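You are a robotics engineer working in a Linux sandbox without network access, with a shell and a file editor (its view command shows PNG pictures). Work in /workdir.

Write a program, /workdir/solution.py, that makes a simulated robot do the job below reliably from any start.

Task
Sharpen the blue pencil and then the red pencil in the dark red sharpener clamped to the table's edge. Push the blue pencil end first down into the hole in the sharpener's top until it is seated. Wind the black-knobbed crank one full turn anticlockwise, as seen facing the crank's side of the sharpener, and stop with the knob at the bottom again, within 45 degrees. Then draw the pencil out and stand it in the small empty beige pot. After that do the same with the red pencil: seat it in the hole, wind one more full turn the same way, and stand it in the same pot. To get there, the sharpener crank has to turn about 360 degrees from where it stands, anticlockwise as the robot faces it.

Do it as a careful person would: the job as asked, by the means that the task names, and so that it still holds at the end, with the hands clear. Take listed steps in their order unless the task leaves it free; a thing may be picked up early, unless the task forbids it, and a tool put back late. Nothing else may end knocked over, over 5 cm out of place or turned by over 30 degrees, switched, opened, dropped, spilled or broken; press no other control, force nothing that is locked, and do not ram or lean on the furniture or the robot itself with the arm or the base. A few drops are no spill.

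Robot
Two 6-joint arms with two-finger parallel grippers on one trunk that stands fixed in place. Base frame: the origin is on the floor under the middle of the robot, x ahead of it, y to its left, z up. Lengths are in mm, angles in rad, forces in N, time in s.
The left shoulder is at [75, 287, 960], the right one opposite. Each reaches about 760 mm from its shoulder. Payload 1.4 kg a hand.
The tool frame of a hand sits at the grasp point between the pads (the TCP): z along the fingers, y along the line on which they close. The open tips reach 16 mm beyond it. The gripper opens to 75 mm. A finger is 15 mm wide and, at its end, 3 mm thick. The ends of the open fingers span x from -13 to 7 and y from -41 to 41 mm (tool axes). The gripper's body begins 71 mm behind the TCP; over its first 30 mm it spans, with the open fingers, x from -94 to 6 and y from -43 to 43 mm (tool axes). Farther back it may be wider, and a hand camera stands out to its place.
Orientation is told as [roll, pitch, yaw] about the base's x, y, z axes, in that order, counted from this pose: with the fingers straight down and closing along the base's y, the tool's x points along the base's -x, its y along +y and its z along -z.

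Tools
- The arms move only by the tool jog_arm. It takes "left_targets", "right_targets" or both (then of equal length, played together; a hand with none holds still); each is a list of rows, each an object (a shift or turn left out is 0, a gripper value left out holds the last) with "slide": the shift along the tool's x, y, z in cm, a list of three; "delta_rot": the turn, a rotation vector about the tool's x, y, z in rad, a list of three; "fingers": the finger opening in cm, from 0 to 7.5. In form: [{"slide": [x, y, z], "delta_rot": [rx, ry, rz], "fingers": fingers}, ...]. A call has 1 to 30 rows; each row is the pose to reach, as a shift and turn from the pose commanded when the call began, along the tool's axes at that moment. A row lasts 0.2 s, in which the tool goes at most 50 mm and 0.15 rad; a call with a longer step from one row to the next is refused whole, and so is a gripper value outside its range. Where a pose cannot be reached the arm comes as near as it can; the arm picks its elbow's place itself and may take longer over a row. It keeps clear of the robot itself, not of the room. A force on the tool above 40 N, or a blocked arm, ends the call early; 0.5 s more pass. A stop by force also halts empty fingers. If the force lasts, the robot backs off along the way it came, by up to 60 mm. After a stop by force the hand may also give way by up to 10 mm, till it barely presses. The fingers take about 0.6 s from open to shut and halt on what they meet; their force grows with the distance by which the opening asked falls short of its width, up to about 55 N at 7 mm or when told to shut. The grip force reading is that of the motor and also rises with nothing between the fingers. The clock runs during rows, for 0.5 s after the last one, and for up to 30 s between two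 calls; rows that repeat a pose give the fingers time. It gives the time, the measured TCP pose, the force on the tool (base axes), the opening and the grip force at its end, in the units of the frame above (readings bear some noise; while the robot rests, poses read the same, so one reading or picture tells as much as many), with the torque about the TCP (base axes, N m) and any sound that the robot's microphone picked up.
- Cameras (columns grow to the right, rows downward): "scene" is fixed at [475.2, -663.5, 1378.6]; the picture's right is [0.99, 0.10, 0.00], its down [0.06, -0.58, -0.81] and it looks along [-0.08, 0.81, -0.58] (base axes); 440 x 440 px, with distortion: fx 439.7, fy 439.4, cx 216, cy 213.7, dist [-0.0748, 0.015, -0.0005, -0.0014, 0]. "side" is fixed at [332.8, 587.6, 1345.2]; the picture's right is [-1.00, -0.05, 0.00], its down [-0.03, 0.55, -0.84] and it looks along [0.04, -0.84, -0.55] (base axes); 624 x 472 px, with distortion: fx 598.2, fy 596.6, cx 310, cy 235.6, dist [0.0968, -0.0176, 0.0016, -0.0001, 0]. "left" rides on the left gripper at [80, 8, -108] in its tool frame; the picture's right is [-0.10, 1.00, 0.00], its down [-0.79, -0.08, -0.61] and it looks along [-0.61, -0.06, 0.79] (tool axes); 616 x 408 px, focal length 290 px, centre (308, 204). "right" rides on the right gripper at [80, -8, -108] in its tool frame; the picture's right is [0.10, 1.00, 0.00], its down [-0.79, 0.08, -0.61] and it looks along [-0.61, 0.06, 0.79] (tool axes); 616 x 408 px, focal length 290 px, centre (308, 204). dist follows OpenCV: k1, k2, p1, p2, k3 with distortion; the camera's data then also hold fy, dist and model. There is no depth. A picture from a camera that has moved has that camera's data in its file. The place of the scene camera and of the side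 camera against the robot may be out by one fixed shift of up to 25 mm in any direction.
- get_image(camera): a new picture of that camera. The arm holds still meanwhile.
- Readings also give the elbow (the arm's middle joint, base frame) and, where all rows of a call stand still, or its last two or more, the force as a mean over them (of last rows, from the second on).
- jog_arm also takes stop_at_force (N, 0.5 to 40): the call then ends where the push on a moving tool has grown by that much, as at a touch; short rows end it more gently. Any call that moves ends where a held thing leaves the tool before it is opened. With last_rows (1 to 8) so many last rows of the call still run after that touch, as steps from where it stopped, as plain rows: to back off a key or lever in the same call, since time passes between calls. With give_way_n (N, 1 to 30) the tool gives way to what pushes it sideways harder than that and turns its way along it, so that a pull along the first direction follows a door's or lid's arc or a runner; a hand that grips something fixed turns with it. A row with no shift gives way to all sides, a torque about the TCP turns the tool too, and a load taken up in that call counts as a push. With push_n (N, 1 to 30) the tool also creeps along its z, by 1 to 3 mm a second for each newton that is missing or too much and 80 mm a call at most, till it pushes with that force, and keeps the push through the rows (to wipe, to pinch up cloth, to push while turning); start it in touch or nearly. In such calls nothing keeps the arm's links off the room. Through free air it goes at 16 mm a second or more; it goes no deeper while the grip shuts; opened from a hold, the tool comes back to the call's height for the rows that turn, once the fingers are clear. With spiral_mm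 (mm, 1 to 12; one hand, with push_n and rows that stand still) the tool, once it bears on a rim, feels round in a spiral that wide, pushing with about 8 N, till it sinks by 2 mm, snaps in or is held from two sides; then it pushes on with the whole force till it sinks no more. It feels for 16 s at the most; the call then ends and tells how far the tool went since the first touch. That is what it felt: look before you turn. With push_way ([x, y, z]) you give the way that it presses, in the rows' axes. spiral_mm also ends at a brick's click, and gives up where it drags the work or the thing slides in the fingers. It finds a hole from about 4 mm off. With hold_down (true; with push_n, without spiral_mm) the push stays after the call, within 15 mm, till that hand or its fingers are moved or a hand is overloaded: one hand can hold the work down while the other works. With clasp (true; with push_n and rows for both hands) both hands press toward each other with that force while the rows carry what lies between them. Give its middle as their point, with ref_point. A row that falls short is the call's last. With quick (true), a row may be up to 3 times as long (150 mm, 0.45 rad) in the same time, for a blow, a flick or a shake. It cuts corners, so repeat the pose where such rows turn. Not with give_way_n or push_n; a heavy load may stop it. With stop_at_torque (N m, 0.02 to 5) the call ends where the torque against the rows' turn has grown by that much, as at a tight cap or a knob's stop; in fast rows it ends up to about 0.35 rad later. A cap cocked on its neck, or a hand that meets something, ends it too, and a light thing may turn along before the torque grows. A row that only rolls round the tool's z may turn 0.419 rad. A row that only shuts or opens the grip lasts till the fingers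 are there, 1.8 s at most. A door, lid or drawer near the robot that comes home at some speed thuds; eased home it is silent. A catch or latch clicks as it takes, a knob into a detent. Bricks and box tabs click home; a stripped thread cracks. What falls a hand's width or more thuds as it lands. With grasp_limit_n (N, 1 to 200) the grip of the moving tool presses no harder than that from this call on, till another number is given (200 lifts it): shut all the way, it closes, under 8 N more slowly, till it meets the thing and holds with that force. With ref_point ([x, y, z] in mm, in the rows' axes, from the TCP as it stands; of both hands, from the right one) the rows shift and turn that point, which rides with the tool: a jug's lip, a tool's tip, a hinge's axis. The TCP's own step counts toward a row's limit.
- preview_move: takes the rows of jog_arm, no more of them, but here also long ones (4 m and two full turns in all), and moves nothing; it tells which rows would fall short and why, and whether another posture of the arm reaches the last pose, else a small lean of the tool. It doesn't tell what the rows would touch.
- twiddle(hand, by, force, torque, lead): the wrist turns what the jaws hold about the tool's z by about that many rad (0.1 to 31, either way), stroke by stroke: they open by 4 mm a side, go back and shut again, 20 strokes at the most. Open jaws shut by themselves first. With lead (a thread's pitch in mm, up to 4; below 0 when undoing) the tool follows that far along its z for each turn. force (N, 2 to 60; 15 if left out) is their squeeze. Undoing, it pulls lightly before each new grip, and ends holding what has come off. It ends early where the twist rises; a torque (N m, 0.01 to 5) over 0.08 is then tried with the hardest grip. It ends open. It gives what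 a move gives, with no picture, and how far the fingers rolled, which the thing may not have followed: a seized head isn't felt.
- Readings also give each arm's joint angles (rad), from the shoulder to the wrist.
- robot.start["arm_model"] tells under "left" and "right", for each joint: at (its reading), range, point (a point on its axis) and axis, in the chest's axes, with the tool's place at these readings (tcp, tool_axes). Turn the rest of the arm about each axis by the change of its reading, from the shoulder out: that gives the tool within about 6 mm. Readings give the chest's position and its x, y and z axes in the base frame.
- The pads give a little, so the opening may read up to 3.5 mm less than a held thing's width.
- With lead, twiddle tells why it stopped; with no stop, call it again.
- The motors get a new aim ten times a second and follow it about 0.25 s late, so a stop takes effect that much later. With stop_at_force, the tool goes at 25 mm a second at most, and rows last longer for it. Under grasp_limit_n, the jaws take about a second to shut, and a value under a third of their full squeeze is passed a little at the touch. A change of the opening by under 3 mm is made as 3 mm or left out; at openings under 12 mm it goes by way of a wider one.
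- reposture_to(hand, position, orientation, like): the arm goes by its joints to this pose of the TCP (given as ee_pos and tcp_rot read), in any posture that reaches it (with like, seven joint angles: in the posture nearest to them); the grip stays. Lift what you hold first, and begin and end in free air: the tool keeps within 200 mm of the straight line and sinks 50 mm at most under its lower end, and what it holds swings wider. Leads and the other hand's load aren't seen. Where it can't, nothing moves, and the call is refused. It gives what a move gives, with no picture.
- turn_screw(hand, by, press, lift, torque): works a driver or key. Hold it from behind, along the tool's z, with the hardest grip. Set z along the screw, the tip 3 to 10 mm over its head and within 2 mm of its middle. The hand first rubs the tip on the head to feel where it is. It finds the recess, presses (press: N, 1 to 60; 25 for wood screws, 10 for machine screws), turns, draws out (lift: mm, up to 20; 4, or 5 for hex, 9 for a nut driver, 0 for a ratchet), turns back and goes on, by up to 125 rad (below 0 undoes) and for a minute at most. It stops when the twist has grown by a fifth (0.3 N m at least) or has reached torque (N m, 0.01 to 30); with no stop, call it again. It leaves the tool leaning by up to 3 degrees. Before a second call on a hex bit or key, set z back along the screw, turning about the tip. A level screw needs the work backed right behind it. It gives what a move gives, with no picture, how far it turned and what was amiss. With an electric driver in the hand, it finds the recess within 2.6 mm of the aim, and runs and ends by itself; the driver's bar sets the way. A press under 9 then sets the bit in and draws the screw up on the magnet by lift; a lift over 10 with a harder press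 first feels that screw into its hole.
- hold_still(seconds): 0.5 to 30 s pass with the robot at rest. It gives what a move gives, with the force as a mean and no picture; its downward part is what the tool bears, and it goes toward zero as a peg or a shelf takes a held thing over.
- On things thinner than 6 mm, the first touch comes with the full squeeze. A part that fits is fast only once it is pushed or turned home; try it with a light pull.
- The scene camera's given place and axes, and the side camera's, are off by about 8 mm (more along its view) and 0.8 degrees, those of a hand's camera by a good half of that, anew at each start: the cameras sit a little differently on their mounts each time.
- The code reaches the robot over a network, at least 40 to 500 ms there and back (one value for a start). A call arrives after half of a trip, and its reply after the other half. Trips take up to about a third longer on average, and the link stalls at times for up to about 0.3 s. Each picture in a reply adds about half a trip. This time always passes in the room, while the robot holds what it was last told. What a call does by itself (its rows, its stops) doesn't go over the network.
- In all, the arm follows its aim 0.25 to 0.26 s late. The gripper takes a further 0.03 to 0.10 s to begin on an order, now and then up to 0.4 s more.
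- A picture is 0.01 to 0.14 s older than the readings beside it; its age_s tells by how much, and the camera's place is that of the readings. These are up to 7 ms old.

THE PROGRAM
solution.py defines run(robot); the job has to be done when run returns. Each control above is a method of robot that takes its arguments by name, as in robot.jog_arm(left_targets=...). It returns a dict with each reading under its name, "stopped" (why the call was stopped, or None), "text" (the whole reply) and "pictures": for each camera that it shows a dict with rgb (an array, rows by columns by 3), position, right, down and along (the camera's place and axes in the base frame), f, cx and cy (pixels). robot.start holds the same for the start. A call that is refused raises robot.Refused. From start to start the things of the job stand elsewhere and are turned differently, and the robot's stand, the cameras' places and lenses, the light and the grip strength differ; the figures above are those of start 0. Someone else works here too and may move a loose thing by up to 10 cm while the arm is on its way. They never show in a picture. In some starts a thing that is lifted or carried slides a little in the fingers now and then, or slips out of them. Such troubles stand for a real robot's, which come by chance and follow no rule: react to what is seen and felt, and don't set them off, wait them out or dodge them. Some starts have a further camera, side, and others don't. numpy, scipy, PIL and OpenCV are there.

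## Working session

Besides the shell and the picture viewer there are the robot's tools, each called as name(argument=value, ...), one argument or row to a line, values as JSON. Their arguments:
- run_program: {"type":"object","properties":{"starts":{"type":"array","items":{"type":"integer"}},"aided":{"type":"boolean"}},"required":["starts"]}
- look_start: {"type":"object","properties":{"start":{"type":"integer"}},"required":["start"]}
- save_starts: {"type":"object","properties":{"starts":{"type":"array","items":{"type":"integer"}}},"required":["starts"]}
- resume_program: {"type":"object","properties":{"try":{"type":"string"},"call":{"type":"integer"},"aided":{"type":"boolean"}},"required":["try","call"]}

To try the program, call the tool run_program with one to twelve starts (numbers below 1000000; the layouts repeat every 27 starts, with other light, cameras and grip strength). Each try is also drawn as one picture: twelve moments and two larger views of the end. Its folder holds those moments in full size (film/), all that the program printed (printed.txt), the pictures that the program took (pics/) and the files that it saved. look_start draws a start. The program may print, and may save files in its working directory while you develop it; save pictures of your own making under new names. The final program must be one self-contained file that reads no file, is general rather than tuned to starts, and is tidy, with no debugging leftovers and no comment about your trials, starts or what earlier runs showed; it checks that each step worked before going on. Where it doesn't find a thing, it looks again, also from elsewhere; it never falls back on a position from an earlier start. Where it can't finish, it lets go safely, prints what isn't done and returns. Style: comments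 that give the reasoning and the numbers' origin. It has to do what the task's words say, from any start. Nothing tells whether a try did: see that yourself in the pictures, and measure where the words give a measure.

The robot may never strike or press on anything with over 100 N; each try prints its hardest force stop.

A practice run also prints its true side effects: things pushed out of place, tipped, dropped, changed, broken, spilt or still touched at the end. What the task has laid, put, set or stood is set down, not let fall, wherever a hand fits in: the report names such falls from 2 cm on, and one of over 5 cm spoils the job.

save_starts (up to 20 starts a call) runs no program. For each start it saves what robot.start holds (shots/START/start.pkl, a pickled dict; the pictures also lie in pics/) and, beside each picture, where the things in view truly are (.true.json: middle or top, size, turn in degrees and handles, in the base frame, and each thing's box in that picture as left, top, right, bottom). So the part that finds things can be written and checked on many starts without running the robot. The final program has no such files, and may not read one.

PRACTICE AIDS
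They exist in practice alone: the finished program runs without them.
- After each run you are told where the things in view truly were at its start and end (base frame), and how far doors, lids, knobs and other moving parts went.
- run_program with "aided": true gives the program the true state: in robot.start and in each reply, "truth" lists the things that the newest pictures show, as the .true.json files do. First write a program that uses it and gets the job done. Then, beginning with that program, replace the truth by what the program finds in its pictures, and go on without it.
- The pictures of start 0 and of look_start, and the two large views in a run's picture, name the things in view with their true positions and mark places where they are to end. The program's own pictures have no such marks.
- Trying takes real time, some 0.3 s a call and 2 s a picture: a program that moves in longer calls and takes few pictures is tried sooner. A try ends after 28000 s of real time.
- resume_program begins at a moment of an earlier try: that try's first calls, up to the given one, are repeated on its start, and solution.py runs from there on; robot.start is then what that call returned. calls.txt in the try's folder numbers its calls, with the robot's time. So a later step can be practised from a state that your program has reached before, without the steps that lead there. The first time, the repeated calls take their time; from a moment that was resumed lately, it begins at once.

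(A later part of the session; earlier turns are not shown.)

run_program(
  starts=[135022,189050,243078,297106,351134,405135,459163,513191,567219,621247,675275,729303],
)

```text
start 135022: the program ran to its end; ended at 536 s after 380 calls; force stops 0; side effects: none; picture: runs/033_start135022/film.png
truly, at the start (base frame, mm): new colour pencil middle [399.0, 16.0, 753.0], turned -146.0 degrees; sharpener hole top [480.0, 75.0, 812.0], turned -180.0 degrees; sharpener crank middle [424.0, 75.0, 780.0], turned to 0.0 degrees (shut -7200.0, open 7200.0); brush pot middle [693.0, 5.0, 790.0], turned -58.0 degrees; new colour pencil middle [344.0, -83.0, 753.0], turned -59.0 degrees; ink pad lid middle [350.0, -250.0, 760.0], turned to 180.0 degrees (shut 0.0, open 180.0); shavings drawer middle [480.0, 70.0, 763.0], slid to 0.0 (shut 0.0, open 50.0); ink pad middle [425.0, -250.0, 756.0], turned -180.0 degrees; glue pump middle [570.0, -244.0, 916.0], slid to -0.0 (shut 0.0, open 13.0); glue pump bottle middle [570.0, -230.0, 817.0], turned 0.0 degrees; sponge middle [370.0, -450.0, 766.0]
truly, at the end (base frame, mm): new colour pencil middle [712.0, 24.0, 843.0], turned -70.0 degrees; sharpener hole top [480.0, 75.0, 812.0], turned -180.0 degrees; sharpener crank middle [424.0, 74.0, 780.0], turned to 722.6 degrees (shut -7200.0, open 7200.0); brush pot middle [693.0, 5.0, 790.0], turned -58.0 degrees; new colour pencil middle [696.0, -22.0, 843.0], turned 51.0 degrees; glue pump middle [570.0, -244.0, 916.0], slid to -0.0 (shut 0.0, open 13.0); ink pad lid middle [350.0, -250.0, 760.0], turned to 180.0 degrees (shut 0.0, open 180.0); ink pad middle [425.0, -250.0, 756.0], turned -180.0 degrees; glue pump bottle middle [570.0, -230.0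, 817.0], turned 0.0 degrees; sponge middle [370.0, -450.0, 766.0]; shavings drawer middle [480.0, 70.0, 763.0], slid to 0.0 (shut 0.0, open 50.0); rubber stamp middle [580.0, -470.0, 788.0], turned -170.0 degrees
truly, parts that move: sharpener crank turns from -7200 (shut) to 7200 (open) degrees: 0 at the start, 0 to 722.6 on the way, 722.6 at the end; ink pad lid turns from 0 (shut) to 180 (open) degrees: 180 at the start, 180 to 180 on the way, 180 at the end; shavings drawer slides from 0 (shut) to 50 (open) mm: 0 at the start, 0 to 0 on the way, 0 at the end; glue pump slides from 0 (shut) to 13 (open) mm: -0 at the start, -0 to -0 on the way, -0 at the end; dryer switch slides from 0 (shut) to 9 (open) mm: 0 at the start, 0 to 0 on the way, 0 at the end; glue gun trigger slides from 0 (shut) to 13 (open) mm: -0 at the start, -0 to -0 on the way, -0 at the end; glue gun switch slides from 0 (shut) to 9 (open) mm: 0 at the start, 0 to 0 on the way, 0 at the end
Trying again: the pencil did not go down freely.
The blue pencil is sharpened and stands in the pot.
The red pencil is sharpened and stands in the pot.

start 189050: the program ran to its end; ended at 579 s after 345 calls; force stops 0; side effects: none; picture: runs/033_start189050/film.png
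truly, at the start (base frame, mm): new colour pencil middle [399.0, 16.0, 753.0], turned -146.0 degrees; sharpener hole top [480.0, 75.0, 812.0], turned 180.0 degrees; sharpener crank middle [424.0, 75.0, 780.0], turned to 0.0 degrees (shut -7200.0, open 7200.0); brush pot middle [579.0, -11.0, 790.0], turned -122.0 degrees; new colour pencil middle [344.0, -83.0, 753.0], turned -59.0 degrees; ink pad lid middle [350.0, -250.0, 760.0], turned to 180.0 degrees (shut 0.0, open 180.0); ink pad middle [425.0, -250.0, 756.0], turned 180.0 degrees; shavings drawer middle [480.0, 69.0, 763.0], slid to 0.0 (shut 0.0, open 50.0); glue pump middle [570.0, -244.0, 916.0], slid to -0.0 (shut 0.0, open 13.0); glue pump bottle middle [570.0, -230.0, 817.0], turned 0.0 degrees; sponge middle [370.0, -450.0, 766.0]
truly, at the end (base frame, mm): new colour pencil middle [606.0, -9.0, 843.0], turned -52.0 degrees; sharpener hole top [480.0, 75.0, 812.0], turned 180.0 degrees; sharpener crank middle [424.0, 75.0, 780.0], turned to 719.1 degrees (shut -7200.0, open 7200.0); brush pot middle [579.0, -11.0, 790.0], turned -122.0 degrees; new colour pencil middle [583.0, -37.0, 843.0], turned 39.0 degrees; glue pump middle [570.0, -244.0, 916.0], slid to -0.0 (shut 0.0, open 13.0); ink pad lid middle [350.0, -250.0, 760.0], turned to 180.0 degrees (shut 0.0, open 180.0); ink pad middle [425.0, -250.0, 756.0], turned 180.0 degrees; glue pump bottle middle [570.0, -230.0, 817.0], turned 0.0 degrees; sponge middle [370.0, -450.0, 766.0]; shavings drawer middle [480.0, 69.0, 763.0], slid to 0.0 (shut 0.0, open 50.0); rubber stamp middle [580.0, -470.0, 788.0], turned -170.0 degrees
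truly, parts that move: sharpener crank turns from -7200 (shut) to 7200 (open) degrees: 0 at the start, 0 to 719.1 on the way, 719.1 at the end; ink pad lid turns from 0 (shut) to 180 (open) degrees: 180 at the start, 180 to 180 on the way, 180 at the end; shavings drawer slides from 0 (shut) to 50 (open) mm: 0 at the start, 0 to 0 on the way, 0 at the end; glue pump slides from 0 (shut) to 13 (open) mm: -0 at the start, -0 to -0 on the way, -0 at the end; dryer switch slides from 0 (shut) to 9 (open) mm: 0 at the start, 0 to 0 on the way, 0 at the end
The blue pencil is sharpened and stands in the pot.
The red pencil is sharpened and stands in the pot.

start 243078: the program ran to its end; ended at 494 s after 347 calls; force stops 0; side effects: none; picture: runs/033_start243078/film.png
truly, at the start (base frame, mm): new colour pencil middle [399.0, -34.0, 753.0], turned -146.0 degrees; sharpener hole top [480.0, 25.0, 812.0], turned 180.0 degrees; sharpener crank middle [424.0, 25.0, 780.0], turned to 0.0 degrees (shut -7200.0, open 7200.0); brush pot middle [493.0, -151.0, 790.0], turned -146.0 degrees; new colour pencil middle [344.0, -133.0, 753.0], turned -59.0 degrees; ink pad lid middle [350.0, -300.0, 760.0], turned to 180.0 degrees (shut 0.0, open 180.0); ink pad middle [425.0, -300.0, 756.0], turned 180.0 degrees; glue pump middle [570.0, -294.0, 916.0], slid to -0.0 (shut 0.0, open 13.0); shavings drawer middle [480.0, 19.0, 763.0], slid to 0.0 (shut 0.0, open 50.0); glue pump bottle middle [570.0, -280.0, 817.0], turned 0.0 degrees; sponge middle [370.0, -500.0, 766.0]
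truly, at the end (base frame, mm): new colour pencil middle [520.0, -147.0, 843.0], turned -113.0 degrees; sharpener hole top [480.0, 25.0, 812.0], turned 180.0 degrees; sharpener crank middle [424.0, 25.0, 780.0], turned to 719.5 degrees (shut -7200.0, open 7200.0); brush pot middle [493.0, -151.0, 790.0], turned -146.0 degrees; new colour pencil middle [494.0, -178.0, 843.0], turned 28.0 degrees; glue pump middle [570.0, -294.0, 916.0], slid to -0.0 (shut 0.0, open 13.0); ink pad lid middle [350.0, -300.0, 760.0], turned to 180.0 degrees (shut 0.0, open 180.0); ink pad middle [425.0, -300.0, 756.0], turned 180.0 degrees; glue pump bottle middle [570.0, -280.0, 817.0], turned 0.0 degrees; sponge middle [370.0, -500.0, 766.0]; shavings drawer middle [480.0, 19.0, 763.0], slid to 0.0 (shut 0.0, open 50.0); rubber stamp middle [580.0, -520.0, 788.0], turned -170.0 degrees
truly, parts that move: sharpener crank turns from -7200 (shut) to 7200 (open) degrees: 0 at the start, 0 to 719.5 on the way, 719.5 at the end; ink pad lid turns from 0 (shut) to 180 (open) degrees: 180 at the start, 180 to 180 on the way, 180 at the end; glue pump slides from 0 (shut) to 13 (open) mm: -0 at the start, -0 to -0 on the way, -0 at the end; shavings drawer slides from 0 (shut) to 50 (open) mm: 0 at the start, 0 to 0 on the way, 0 at the end; dryer switch slides from 0 (shut) to 9 (open) mm: 0 at the start, 0 to 0 on the way, 0 at the end
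The blue pencil is sharpened and stands in the pot.
The red pencil is sharpened and stands in the pot.

start 297106: the program ran to its end; ended at 589 s after 364 calls; force stops 0; side effects: none; picture: runs/033_start297106/film.png
truly, at the start (base frame, mm): new colour pencil middle [399.0, -34.0, 753.0], turned -146.0 degrees; sharpener hole top [480.0, 25.0, 812.0], turned 180.0 degrees; sharpener crank middle [424.0, 25.0, 780.0], turned to 0.0 degrees (shut -7200.0, open 7200.0); brush pot middle [631.0, -54.0, 790.0], turned -109.0 degrees; new colour pencil middle [344.0, -133.0, 753.0], turned -59.0 degrees; ink pad lid middle [350.0, -300.0, 760.0], turned to 180.0 degrees (shut 0.0, open 180.0); glue pump middle [570.0, -294.0, 916.0], slid to -0.0 (shut 0.0, open 13.0); ink pad middle [425.0, -300.0, 756.0], turned 180.0 degrees; shavings drawer middle [480.0, 19.0, 763.0], slid to 0.0 (shut 0.0, open 50.0); glue pump bottle middle [570.0, -280.0, 817.0], turned 0.0 degrees; sponge middle [370.0, -500.0, 766.0]
truly, at the end (base frame, mm): new colour pencil middle [650.0, -73.0, 843.0], turned -94.0 degrees; sharpener hole top [480.0, 25.0, 812.0], turned 180.0 degrees; sharpener crank middle [424.0, 25.0, 780.0], turned to 719.9 degrees (shut -7200.0, open 7200.0); brush pot middle [631.0, -54.0, 790.0], turned -109.0 degrees; new colour pencil middle [631.0, -28.0, 843.0], turned 40.0 degrees; glue pump middle [570.0, -294.0, 916.0], slid to -0.0 (shut 0.0, open 13.0); ink pad lid middle [350.0, -300.0, 760.0], turned to 180.0 degrees (shut 0.0, open 180.0); ink pad middle [425.0, -300.0, 756.0], turned 180.0 degrees; glue pump bottle middle [570.0, -280.0, 817.0], turned 0.0 degrees; sponge middle [370.0, -500.0, 766.0];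 shavings drawer middle [480.0, 19.0, 763.0], slid to 0.0 (shut 0.0, open 50.0); rubber stamp middle [580.0, -520.0, 788.0], turned -170.0 degrees
truly, parts that move: sharpener crank turns from -7200 (shut) to 7200 (open) degrees: 0 at the start, 0 to 719.9 on the way, 719.9 at the end; ink pad lid turns from 0 (shut) to 180 (open) degrees: 180 at the start, 180 to 180 on the way, 180 at the end; glue pump slides from 0 (shut) to 13 (open) mm: -0 at the start, -0 to -0 on the way, -0 at the end; shavings drawer slides from 0 (shut) to 50 (open) mm: 0 at the start, 0 to 0 on the way, 0 at the end; dryer switch slides from 0 (shut) to 9 (open) mm: 0 at the start, 0 to 0 on the way, 0 at the end; glue gun trigger slides from 0 (shut) to 13 (open) mm: -0 at the start, -0 to -0 on the way, -0 at the end
Trying again: the blue pencil is not where it lay.
The blue pencil is sharpened and stands in the pot.
The red pencil is sharpened and stands in the pot.

start 351134: the program ran to its end; ended at 526 s after 344 calls; force stops 0; side effects: none; picture: runs/033_start351134/film.png
truly, at the start (base frame, mm): new colour pencil middle [449.0, 16.0, 753.0], turned -146.0 degrees; sharpener hole top [530.0, 75.0, 812.0], turned 180.0 degrees; sharpener crank middle [474.0, 75.0, 780.0], turned to 0.0 degrees (shut -7200.0, open 7200.0); brush pot middle [646.0, -44.0, 790.0], turned 167.0 degrees; new colour pencil middle [394.0, -83.0, 753.0], turned -59.0 degrees; ink pad lid middle [400.0, -250.0, 760.0], turned to 180.0 degrees (shut 0.0, open 180.0); ink pad middle [475.0, -250.0, 756.0], turned 180.0 degrees; glue pump middle [620.0, -244.0, 916.0], slid to -0.0 (shut 0.0, open 13.0); shavings drawer middle [530.0, 69.0, 763.0], slid to 0.0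 (shut 0.0, open 50.0); glue pump bottle middle [620.0, -230.0, 817.0], turned 0.0 degrees; sponge middle [420.0, -450.0, 766.0]
truly, at the end (base frame, mm): new colour pencil middle [619.0, -48.0, 842.0], turned -111.0 degrees; sharpener hole top [530.0, 75.0, 812.0], turned 180.0 degrees; sharpener crank middle [474.0, 75.0, 780.0], turned to 719.4 degrees (shut -7200.0, open 7200.0); brush pot middle [646.0, -44.0, 790.0], turned 167.0 degrees; new colour pencil middle [665.0, -26.0, 843.0], turned 20.0 degrees; ink pad lid middle [400.0, -250.0, 760.0], turned to 180.0 degrees (shut 0.0, open 180.0); glue pump middle [620.0, -244.0, 916.0], slid to -0.0 (shut 0.0, open 13.0); ink pad middle [475.0, -250.0, 756.0], turned 180.0 degrees; sponge middle [420.0, -450.0, 766.0]; glue pump bottle middle [620.0, -230.0, 817.0], turned 0.0 degrees; shavings drawer middle [530.0, 69.0, 763.0], slid to 0.0 (shut 0.0, open 50.0); rubber stamp middle [630.0, -470.0, 788.0], turned -170.0 degrees
truly, parts that move: sharpener crank turns from -7200 (shut) to 7200 (open) degrees: 0 at the start, 0 to 719.4 on the way, 719.4 at the end; ink pad lid turns from 0 (shut) to 180 (open) degrees: 180 at the start, 180 to 180 on the way, 180 at the end; glue pump slides from 0 (shut) to 13 (open) mm: -0 at the start, -0 to -0 on the way, -0 at the end; shavings drawer slides from 0 (shut) to 50 (open) mm: 0 at the start, 0 to 0 on the way, 0 at the end; dryer switch slides from 0 (shut) to 9 (open) mm: 0 at the start, 0 to 0 on the way, 0 at the end
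The blue pencil is sharpened and stands in the pot.
The red pencil is sharpened and stands in the pot.

start 405135: the program ran to its end; ended at 450 s after 349 calls; force stops 0; side effects: none; picture: runs/033_start405135/film.png
truly, at the start (base frame, mm): new colour pencil middle [449.0, -34.0, 753.0], turned -146.0 degrees; sharpener hole top [530.0, 25.0, 812.0], turned 180.0 degrees; sharpener crank middle [474.0, 25.0, 780.0], turned to 0.0 degrees (shut -7200.0, open 7200.0); brush pot middle [675.0, -122.0, 790.0], turned -64.0 degrees; new colour pencil middle [394.0, -133.0, 753.0], turned -59.0 degrees; ink pad lid middle [400.0, -300.0, 760.0], turned to 180.0 degrees (shut 0.0, open 180.0); ink pad middle [475.0, -300.0, 756.0], turned 180.0 degrees; glue pump middle [620.0, -294.0, 916.0], slid to -0.0 (shut 0.0, open 13.0); shavings drawer middle [530.0, 19.0, 763.0], slid to 0.0 (shut 0.0, open 50.0); glue pump bottle middle [620.0, -280.0, 817.0], turned 0.0 degrees; sponge middle [420.0, -500.0, 766.0]
truly, at the end (base frame, mm): new colour pencil middle [695.0, -104.0, 843.0], turned 3.0 degrees; sharpener hole top [530.0, 25.0, 812.0], turned 180.0 degrees; sharpener crank middle [474.0, 24.0, 780.0], turned to 720.7 degrees (shut -7200.0, open 7200.0); brush pot middle [675.0, -122.0, 790.0], turned -64.0 degrees; new colour pencil middle [657.0, -141.0, 843.0], turned 3.0 degrees; ink pad lid middle [400.0, -300.0, 760.0], turned to 180.0 degrees (shut 0.0, open 180.0); glue pump middle [620.0, -294.0, 916.0], slid to -0.0 (shut 0.0, open 13.0); ink pad middle [475.0, -300.0, 756.0], turned 180.0 degrees; glue pump bottle middle [620.0, -280.0, 817.0], turned 0.0 degrees; sponge middle [420.0, -500.0, 766.0];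 shavings drawer middle [530.0, 19.0, 763.0], slid to 0.0 (shut 0.0, open 50.0); rubber stamp middle [630.0, -520.0, 788.0], turned -170.0 degrees
truly, parts that move: sharpener crank turns from -7200 (shut) to 7200 (open) degrees: 0 at the start, 0 to 720.8 on the way, 720.7 at the end; ink pad lid turns from 0 (shut) to 180 (open) degrees: 180 at the start, 180 to 180 on the way, 180 at the end; glue pump slides from 0 (shut) to 13 (open) mm: -0 at the start, -0 to -0 on the way, -0 at the end; shavings drawer slides from 0 (shut) to 50 (open) mm: 0 at the start, 0 to 0 on the way, 0 at the end; dryer switch slides from 0 (shut) to 9 (open) mm: 0 at the start, 0 to 0 on the way, 0 at the end; glue gun trigger slides from 0 (shut) to 13 (open) mm: -0 at the start, -0 to -0 on the way, -0 at the end
The blue pencil is sharpened and stands in the pot.
The red pencil is sharpened and stands in the pot.

start 459163: the program ran to its end; ended at 458 s after 347 calls; force stops 0; side effects: none; picture: runs/033_start459163/film.png
truly, at the start (base frame, mm): new colour pencil middle [449.0, 66.0, 753.0], turned -146.0 degrees; sharpener hole top [530.0, 125.0, 812.0], turned 180.0 degrees; sharpener crank middle [474.0, 125.0, 780.0], turned to 0.0 degrees (shut -7200.0, open 7200.0); brush pot middle [678.0, 41.0, 790.0], turned -1.0 degrees; new colour pencil middle [394.0, -33.0, 753.0], turned -59.0 degrees; ink pad lid middle [400.0, -200.0, 760.0], turned to 180.0 degrees (shut 0.0, open 180.0); ink pad middle [475.0, -200.0, 756.0], turned 180.0 degrees; shavings drawer middle [530.0, 119.0, 763.0], slid to 0.0 (shut 0.0, open 50.0); glue pump middle [620.0, -194.0, 916.0], slid to -0.0 (shut 0.0, open 13.0); glue pump bottle middle [620.0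, -180.0, 817.0], turned 0.0 degrees; sponge middle [420.0, -400.0, 766.0]
truly, at the end (base frame, mm): new colour pencil middle [698.0, 23.0, 843.0], turned -66.0 degrees; sharpener hole top [530.0, 125.0, 812.0], turned 180.0 degrees; sharpener crank middle [474.0, 124.0, 780.0], turned to 721.7 degrees (shut -7200.0, open 7200.0); brush pot middle [678.0, 40.0, 790.0], turned 1.0 degrees; new colour pencil middle [679.0, 67.0, 843.0], turned 31.0 degrees; ink pad lid middle [400.0, -200.0, 760.0], turned to 180.0 degrees (shut 0.0, open 180.0); glue pump middle [620.0, -194.0, 916.0], slid to -0.0 (shut 0.0, open 13.0); sponge middle [420.0, -400.0, 766.0]; ink pad middle [475.0, -200.0, 756.0], turned 180.0 degrees; shavings drawer middle [530.0, 119.0, 763.0], slid to 0.0 (shut 0.0, open 50.0); glue pump bottle middle [620.0, -180.0, 817.0], turned 0.0 degrees; rubber stamp middle [630.0, -420.0, 788.0], turned -170.0 degrees
truly, parts that move: sharpener crank turns from -7200 (shut) to 7200 (open) degrees: 0 at the start, 0 to 721.7 on the way, 721.7 at the end; ink pad lid turns from 0 (shut) to 180 (open) degrees: 180 at the start, 180 to 180 on the way, 180 at the end; shavings drawer slides from 0 (shut) to 50 (open) mm: 0 at the start, 0 to 0 on the way, 0 at the end; glue pump slides from 0 (shut) to 13 (open) mm: -0 at the start, -0 to -0 on the way, -0 at the end; dryer switch slides from 0 (shut) to 9 (open) mm: 0 at the start, 0 to 0 on the way, 0 at the end; glue gun trigger slides from 0 (shut) to 13 (open) mm: -0 at the start, -0 to -0 on the way, -0 at the end
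The blue pencil is sharpened and stands in the pot.
The red pencil is sharpened and stands in the pot.

start 513191: the program ran to its end; ended at 484 s after 376 calls; force stops 0; side effects: none; picture: runs/033_start513191/film.png
truly, at the start (base frame, mm): new colour pencil middle [399.0, 16.0, 753.0], turned -146.0 degrees; sharpener hole top [480.0, 75.0, 812.0], turned 180.0 degrees; sharpener crank middle [424.0, 75.0, 780.0], turned to 0.0 degrees (shut -7200.0, open 7200.0); brush pot middle [576.0, 7.0, 790.0], turned -122.0 degrees; new colour pencil middle [344.0, -83.0, 753.0], turned -59.0 degrees; ink pad lid middle [350.0, -250.0, 760.0], turned to 180.0 degrees (shut 0.0, open 180.0); shavings drawer middle [480.0, 69.0, 763.0], slid to 0.0 (shut 0.0, open 50.0); ink pad middle [425.0, -250.0, 756.0], turned 180.0 degrees; glue pump middle [570.0, -244.0, 916.0], slid to -0.0 (shut 0.0, open 13.0); glue pump bottle middle [570.0, -230.0, 817.0], turned 0.0 degrees
truly, at the end (base frame, mm): new colour pencil middle [595.0, -12.0, 843.0], turned -85.0 degrees; sharpener hole top [480.0, 75.0, 812.0], turned 180.0 degrees; sharpener crank middle [424.0, 74.0, 780.0], turned to 720.9 degrees (shut -7200.0, open 7200.0); brush pot middle [576.0, 7.0, 790.0], turned -122.0 degrees; new colour pencil middle [576.0, 34.0, 843.0], turned 33.0 degrees; glue pump middle [570.0, -244.0, 916.0], slid to -0.0 (shut 0.0, open 13.0); ink pad lid middle [350.0, -250.0, 760.0], turned to 180.0 degrees (shut 0.0, open 180.0); ink pad middle [425.0, -250.0, 756.0], turned 180.0 degrees; glue pump bottle middle [570.0, -230.0, 817.0], turned 0.0 degrees; sponge middle [370.0, -450.0, 766.0]; shavings drawer middle [480.0, 69.0, 763.0],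 slid to 0.0 (shut 0.0, open 50.0); rubber stamp middle [580.0, -470.0, 788.0], turned -170.0 degrees
truly, parts that move: sharpener crank turns from -7200 (shut) to 7200 (open) degrees: 0 at the start, 0 to 720.9 on the way, 720.9 at the end; ink pad lid turns from 0 (shut) to 180 (open) degrees: 180 at the start, 180 to 180 on the way, 180 at the end; shavings drawer slides from 0 (shut) to 50 (open) mm: 0 at the start, 0 to 0 on the way, 0 at the end; glue pump slides from 0 (shut) to 13 (open) mm: -0 at the start, -0 to -0 on the way, -0 at the end; dryer switch slides from 0 (shut) to 9 (open) mm: 0 at the start, 0 to 0 on the way, 0 at the end
Trying again: the pencil did not go down freely.
The blue pencil is sharpened and stands in the pot.
The red pencil is sharpened and stands in the pot.

start 567219: the program ran to its end; ended at 443 s after 348 calls; force stops 0; side effects: none; picture: runs/033_start567219/film.png
truly, at the start (base frame, mm): new colour pencil middle [399.0, -34.0, 753.0], turned -146.0 degrees; sharpener hole top [480.0, 25.0, 812.0], turned -180.0 degrees; sharpener crank middle [424.0, 25.0, 780.0], turned to 0.0 degrees (shut -7200.0, open 7200.0); brush pot middle [489.0, -133.0, 790.0], turned 66.0 degrees; new colour pencil middle [344.0, -133.0, 753.0], turned -59.0 degrees; shavings drawer middle [480.0, 20.0, 763.0], slid to 0.0 (shut 0.0, open 50.0); ink pad lid middle [350.0, -300.0, 760.0], turned to 180.0 degrees (shut 0.0, open 180.0); ink pad middle [425.0, -300.0, 756.0], turned -180.0 degrees; glue pump middle [570.0, -294.0, 916.0], slid to -0.0 (shut 0.0, open 13.0); glue pump bottle middle [570.0, -280.0, 817.0], turned 0.0 degrees
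truly, at the end (base frame, mm): new colour pencil middle [515.0, -132.0, 843.0], turned -111.0 degrees; sharpener hole top [480.0, 25.0, 812.0], turned -180.0 degrees; sharpener crank middle [424.0, 24.0, 780.0], turned to 721.1 degrees (shut -7200.0, open 7200.0); brush pot middle [489.0, -133.0, 790.0], turned 66.0 degrees; new colour pencil middle [485.0, -109.0, 830.0], turned 39.0 degrees; glue pump middle [570.0, -294.0, 916.0], slid to -0.0 (shut 0.0, open 13.0); ink pad lid middle [350.0, -300.0, 760.0], turned to 180.0 degrees (shut 0.0, open 180.0); ink pad middle [425.0, -300.0, 756.0], turned -180.0 degrees; glue pump bottle middle [570.0, -280.0, 817.0], turned 0.0 degrees; sponge middle [370.0, -500.0, 766.0]; shavings drawer middle [480.0, 20.0, 763.0], slid to 0.0 (shut 0.0, open 50.0); rubber stamp middle [580.0, -520.0, 788.0], turned -170.0 degrees
truly, parts that move: sharpener crank turns from -7200 (shut) to 7200 (open) degrees: 0 at the start, 0 to 721.1 on the way, 721.1 at the end; shavings drawer slides from 0 (shut) to 50 (open) mm: 0 at the start, 0 to 0 on the way, 0 at the end; ink pad lid turns from 0 (shut) to 180 (open) degrees: 180 at the start, 180 to 180 on the way, 180 at the end; glue pump slides from 0 (shut) to 13 (open) mm: -0 at the start, -0 to -0 on the way, -0 at the end; dryer switch slides from 0 (shut) to 9 (open) mm: 0 at the start, 0 to 0 on the way, 0 at the end
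The blue pencil is sharpened and stands in the pot.
The red pencil is sharpened and stands in the pot.

start 621247: the program ran to its end; ended at 518 s after 348 calls; force stops 0; side effects: none; picture: runs/033_start621247/film.png
truly, at the start (base frame, mm): new colour pencil middle [399.0, 66.0, 753.0], turned -146.0 degrees; sharpener hole top [480.0, 125.0, 812.0], turned 180.0 degrees; sharpener crank middle [424.0, 125.0, 780.0], turned to 0.0 degrees (shut -7200.0, open 7200.0); brush pot middle [685.0, -143.0, 790.0], turned -112.0 degrees; new colour pencil middle [344.0, -33.0, 753.0], turned -59.0 degrees; ink pad lid middle [350.0, -200.0, 760.0], turned to 180.0 degrees (shut 0.0, open 180.0); ink pad middle [425.0, -200.0, 756.0], turned 180.0 degrees; shavings drawer middle [480.0, 119.0, 763.0], slid to 0.0 (shut 0.0, open 50.0); glue pump middle [570.0, -194.0, 916.0], slid to -0.0 (shut 0.0, open 13.0); glue pump bottle middle [570.0, -180.0, 817.0], turned 0.0 degrees; sponge middle [370.0, -400.0, 766.0]
truly, at the end (base frame, mm): new colour pencil middle [703.0, -123.0, 843.0], turned -118.0 degrees; sharpener hole top [480.0, 125.0, 812.0], turned 180.0 degrees; sharpener crank middle [424.0, 124.0, 780.0], turned to 721.7 degrees (shut -7200.0, open 7200.0); brush pot middle [685.0, -143.0, 790.0], turned -112.0 degrees; new colour pencil middle [668.0, -123.0, 842.0], turned -17.0 degrees; glue pump middle [570.0, -194.0, 916.0], slid to -0.0 (shut 0.0, open 13.0); ink pad lid middle [350.0, -200.0, 760.0], turned to 180.0 degrees (shut 0.0, open 180.0); ink pad middle [425.0, -200.0, 756.0], turned 180.0 degrees; sponge middle [370.0, -400.0, 766.0]; glue pump bottle middle [570.0, -180.0, 817.0], turned 0.0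 degrees; shavings drawer middle [480.0, 119.0, 763.0], slid to 0.0 (shut 0.0, open 50.0); rubber stamp middle [580.0, -420.0, 788.0], turned -170.0 degrees; plywood offcut middle [685.0, -400.0, 751.0], turned -94.0 degrees
truly, parts that move: sharpener crank turns from -7200 (shut) to 7200 (open) degrees: 0 at the start, 0 to 721.7 on the way, 721.7 at the end; ink pad lid turns from 0 (shut) to 180 (open) degrees: 180 at the start, 180 to 180 on the way, 180 at the end; shavings drawer slides from 0 (shut) to 50 (open) mm: 0 at the start, 0 to 0 on the way, 0 at the end; glue pump slides from 0 (shut) to 13 (open) mm: -0 at the start, -0 to -0 on the way, -0 at the end; dryer switch slides from 0 (shut) to 9 (open) mm: 0 at the start, 0 to 0 on the way, 0 at the end; glue gun trigger slides from 0 (shut) to 13 (open) mm: -0 at the start, -0 to -0 on the way, -0 at the end
The blue pencil is sharpened and stands in the pot.
The red pencil is sharpened and stands in the pot.

start 675275: the program ran to its end; ended at 441 s after 348 calls; force stops 0; side effects: none; picture: runs/033_start675275/film.png
truly, at the start (base frame, mm): new colour pencil middle [399.0, -34.0, 753.0], turned -146.0 degrees; sharpener hole top [480.0, 25.0, 812.0], turned 180.0 degrees; sharpener crank middle [424.0, 25.0, 780.0], turned to 0.0 degrees (shut -7200.0, open 7200.0); brush pot middle [513.0, -116.0, 790.0], turned -98.0 degrees; new colour pencil middle [344.0, -133.0, 753.0], turned -59.0 degrees; ink pad lid middle [350.0, -300.0, 760.0], turned to 180.0 degrees (shut 0.0, open 180.0); shavings drawer middle [480.0, 19.0, 763.0], slid to 0.0 (shut 0.0, open 50.0); ink pad middle [425.0, -300.0, 756.0], turned 180.0 degrees; glue pump middle [570.0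, -294.0, 916.0], slid to -0.0 (shut 0.0, open 13.0); glue pump bottle middle [570.0, -280.0, 817.0], turned 0.0 degrees
truly, at the end (base frame, mm): new colour pencil middle [540.0, -113.0, 843.0], turned 11.0 degrees; sharpener hole top [480.0, 25.0, 812.0], turned 180.0 degrees; sharpener crank middle [424.0, 24.0, 780.0], turned to 722.0 degrees (shut -7200.0, open 7200.0); brush pot middle [513.0, -116.0, 790.0], turned -98.0 degrees; new colour pencil middle [513.0, -89.0, 842.0], turned 45.0 degrees; glue pump middle [570.0, -294.0, 916.0], slid to -0.0 (shut 0.0, open 13.0); ink pad lid middle [350.0, -300.0, 760.0], turned to 180.0 degrees (shut 0.0, open 180.0); ink pad middle [425.0, -300.0, 756.0], turned 180.0 degrees; glue pump bottle middle [570.0, -280.0, 817.0], turned 0.0 degrees; sponge middle [370.0, -500.0, 766.0]; shavings drawer middle [480.0, 19.0, 763.0], slid to 0.0 (shut 0.0, open 50.0); rubber stamp middle [580.0, -520.0, 788.0], turned -170.0 degrees
truly, parts that move: sharpener crank turns from -7200 (shut) to 7200 (open) degrees: 0 at the start, 0 to 722 on the way, 722 at the end; ink pad lid turns from 0 (shut) to 180 (open) degrees: 180 at the start, 180 to 180 on the way, 180 at the end; shavings drawer slides from 0 (shut) to 50 (open) mm: 0 at the start, 0 to 0 on the way, 0 at the end; glue pump slides from 0 (shut) to 13 (open) mm: -0 at the start, -0 to -0 on the way, -0 at the end; dryer switch slides from 0 (shut) to 9 (open) mm: 0 at the start, 0 to 0 on the way, 0 at the end
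The blue pencil is sharpened and stands in the pot.
The red pencil is sharpened and stands in the pot.

start 729303: the program ran to its end; ended at 470 s after 346 calls; force stops 0; side effects: none; picture: runs/033_start729303/film.png
truly, at the start (base frame, mm): new colour pencil middle [399.0, 16.0, 753.0], turned -146.0 degrees; sharpener hole top [480.0, 75.0, 812.0], turned -180.0 degrees; sharpener crank middle [424.0, 75.0, 780.0], turned to 0.0 degrees (shut -7200.0, open 7200.0); brush pot middle [479.0, -19.0, 790.0], turned -53.0 degrees; new colour pencil middle [344.0, -83.0, 753.0], turned -59.0 degrees; ink pad lid middle [350.0, -250.0, 760.0], turned to 180.0 degrees (shut 0.0, open 180.0); shavings drawer middle [480.0, 70.0, 763.0], slid to 0.0 (shut 0.0, open 50.0); ink pad middle [425.0, -250.0, 756.0], turned -180.0 degrees; glue pump middle [570.0, -244.0, 916.0], slid to -0.0 (shut 0.0, open 13.0); glue pump bottle middle [570.0, -230.0, 817.0], turned 0.0 degrees
truly, at the end (base frame, mm): new colour pencil middle [506.0, -21.0, 843.0], turned 30.0 degrees; sharpener hole top [480.0, 75.0, 812.0], turned -180.0 degrees; sharpener crank middle [424.0, 74.0, 780.0], turned to 721.9 degrees (shut -7200.0, open 7200.0); brush pot middle [479.0, -19.0, 790.0], turned -53.0 degrees; new colour pencil middle [479.0, 8.0, 843.0], turned 37.0 degrees; glue pump middle [570.0, -244.0, 916.0], slid to -0.0 (shut 0.0, open 13.0); ink pad lid middle [350.0, -250.0, 760.0], turned to 180.0 degrees (shut 0.0, open 180.0); ink pad middle [425.0, -250.0, 756.0], turned -180.0 degrees; glue pump bottle middle [570.0, -230.0, 817.0], turned 0.0 degrees; sponge middle [370.0, -450.0, 766.0]; shavings drawer middle [480.0, 70.0, 763.0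], slid to 0.0 (shut 0.0, open 50.0); rubber stamp middle [580.0, -470.0, 788.0], turned -170.0 degrees
truly, parts that move: sharpener crank turns from -7200 (shut) to 7200 (open) degrees: 0 at the start, 0 to 721.9 on the way, 721.9 at the end; ink pad lid turns from 0 (shut) to 180 (open) degrees: 180 at the start, 180 to 180 on the way, 180 at the end; shavings drawer slides from 0 (shut) to 50 (open) mm: 0 at the start, 0 to 0 on the way, 0 at the end; glue pump slides from 0 (shut) to 13 (open) mm: -0 at the start, -0 to -0 on the way, -0 at the end; dryer switch slides from 0 (shut) to 9 (open) mm: 0 at the start, 0 to 0 on the way, 0 at the end
The blue pencil is sharpened and stands in the pot.
The red pencil is sharpened and stands in the pot.
```

```bash
cd /workdir; cmp solution.py dev/final_v2.py && echo same; wc -l solution.py; ls; ls -d */033* 033* 2>/dev/null | head -30
```

```text
same
1618 solution.py
__pycache__
dev
pics
runs
shots
solution.py
start0
runs/033_start135022
runs/033_start189050
runs/033_start243078
runs/033_start297106
runs/033_start351134
runs/033_start405135
runs/033_start459163
runs/033_start513191
runs/033_start567219
runs/033_start621247
runs/033_start675275
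runs/033_start729303
```

```bash
cd /workdir/runs; for d in 033_*; do echo "== $d"; ls $d | tr '\n' ' '; echo; cat $d/printed.txt; done; ls 033_start135022/film; grep -nE "open\(|pickle|imwrite|imread|np\.(save|load)|truth|start [0-9]" ../solution.py
```

```text
== 033_start135022
calls.txt film film.png pics printed.txt solution.py 
Trying again: the pencil did not go down freely.
The blue pencil is sharpened and stands in the pot.
The red pencil is sharpened and stands in the pot.
== 033_start189050
calls.txt film film.png pics printed.txt solution.py 
The blue pencil is sharpened and stands in the pot.
The red pencil is sharpened and stands in the pot.
== 033_start243078
calls.txt film film.png pics printed.txt solution.py 
The blue pencil is sharpened and stands in the pot.
The red pencil is sharpened and stands in the pot.
== 033_start297106
calls.txt film film.png pics printed.txt solution.py 
Trying again: the blue pencil is not where it lay.
The blue pencil is sharpened and stands in the pot.
The red pencil is sharpened and stands in the pot.
== 033_start351134
calls.txt film film.png pics printed.txt solution.py 
The blue pencil is sharpened and stands in the pot.
The red pencil is sharpened and stands in the pot.
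== 033_start405135
calls.txt film film.png pics printed.txt solution.py 
The blue pencil is sharpened and stands in the pot.
The red pencil is sharpened and stands in the pot.
== 033_start459163
calls.txt film film.png pics printed.txt solution.py 
The blue pencil is sharpened and stands in the pot.
The red pencil is sharpened and stands in the pot.
== 033_start513191
calls.txt film film.png pics printed.txt solution.py 
Trying again: the pencil did not go down freely.
The blue pencil is sharpened and stands in the pot.
The red pencil is sharpened and stands in the pot.
== 033_start567219
calls.txt film film.png pics printed.txt solution.py 
The blue pencil is sharpened and stands in the pot.
The red pencil is sharpened and stands in the pot.
== 033_start621247
calls.txt film film.png pics printed.txt solution.py 
The blue pencil is sharpened and stands in the pot.
The red pencil is sharpened and stands in the pot.
== 033_start675275
calls.txt film film.png pics printed.txt solution.py 
The blue pencil is sharpened and stands in the pot.
The red pencil is sharpened and stands in the pot.
== 033_start729303
calls.txt film film.png pics printed.txt solution.py 
The blue pencil is sharpened and stands in the pot.
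The red pencil is sharpened and stands in the pot.
00_0s.png
01_49s.png
02_81s.png
03_123s.png
04_172s.png
05_231s.png
06_306s.png
07_343s.png
08_421s.png
09_470s.png
10_515s.png
11_536s.png
```

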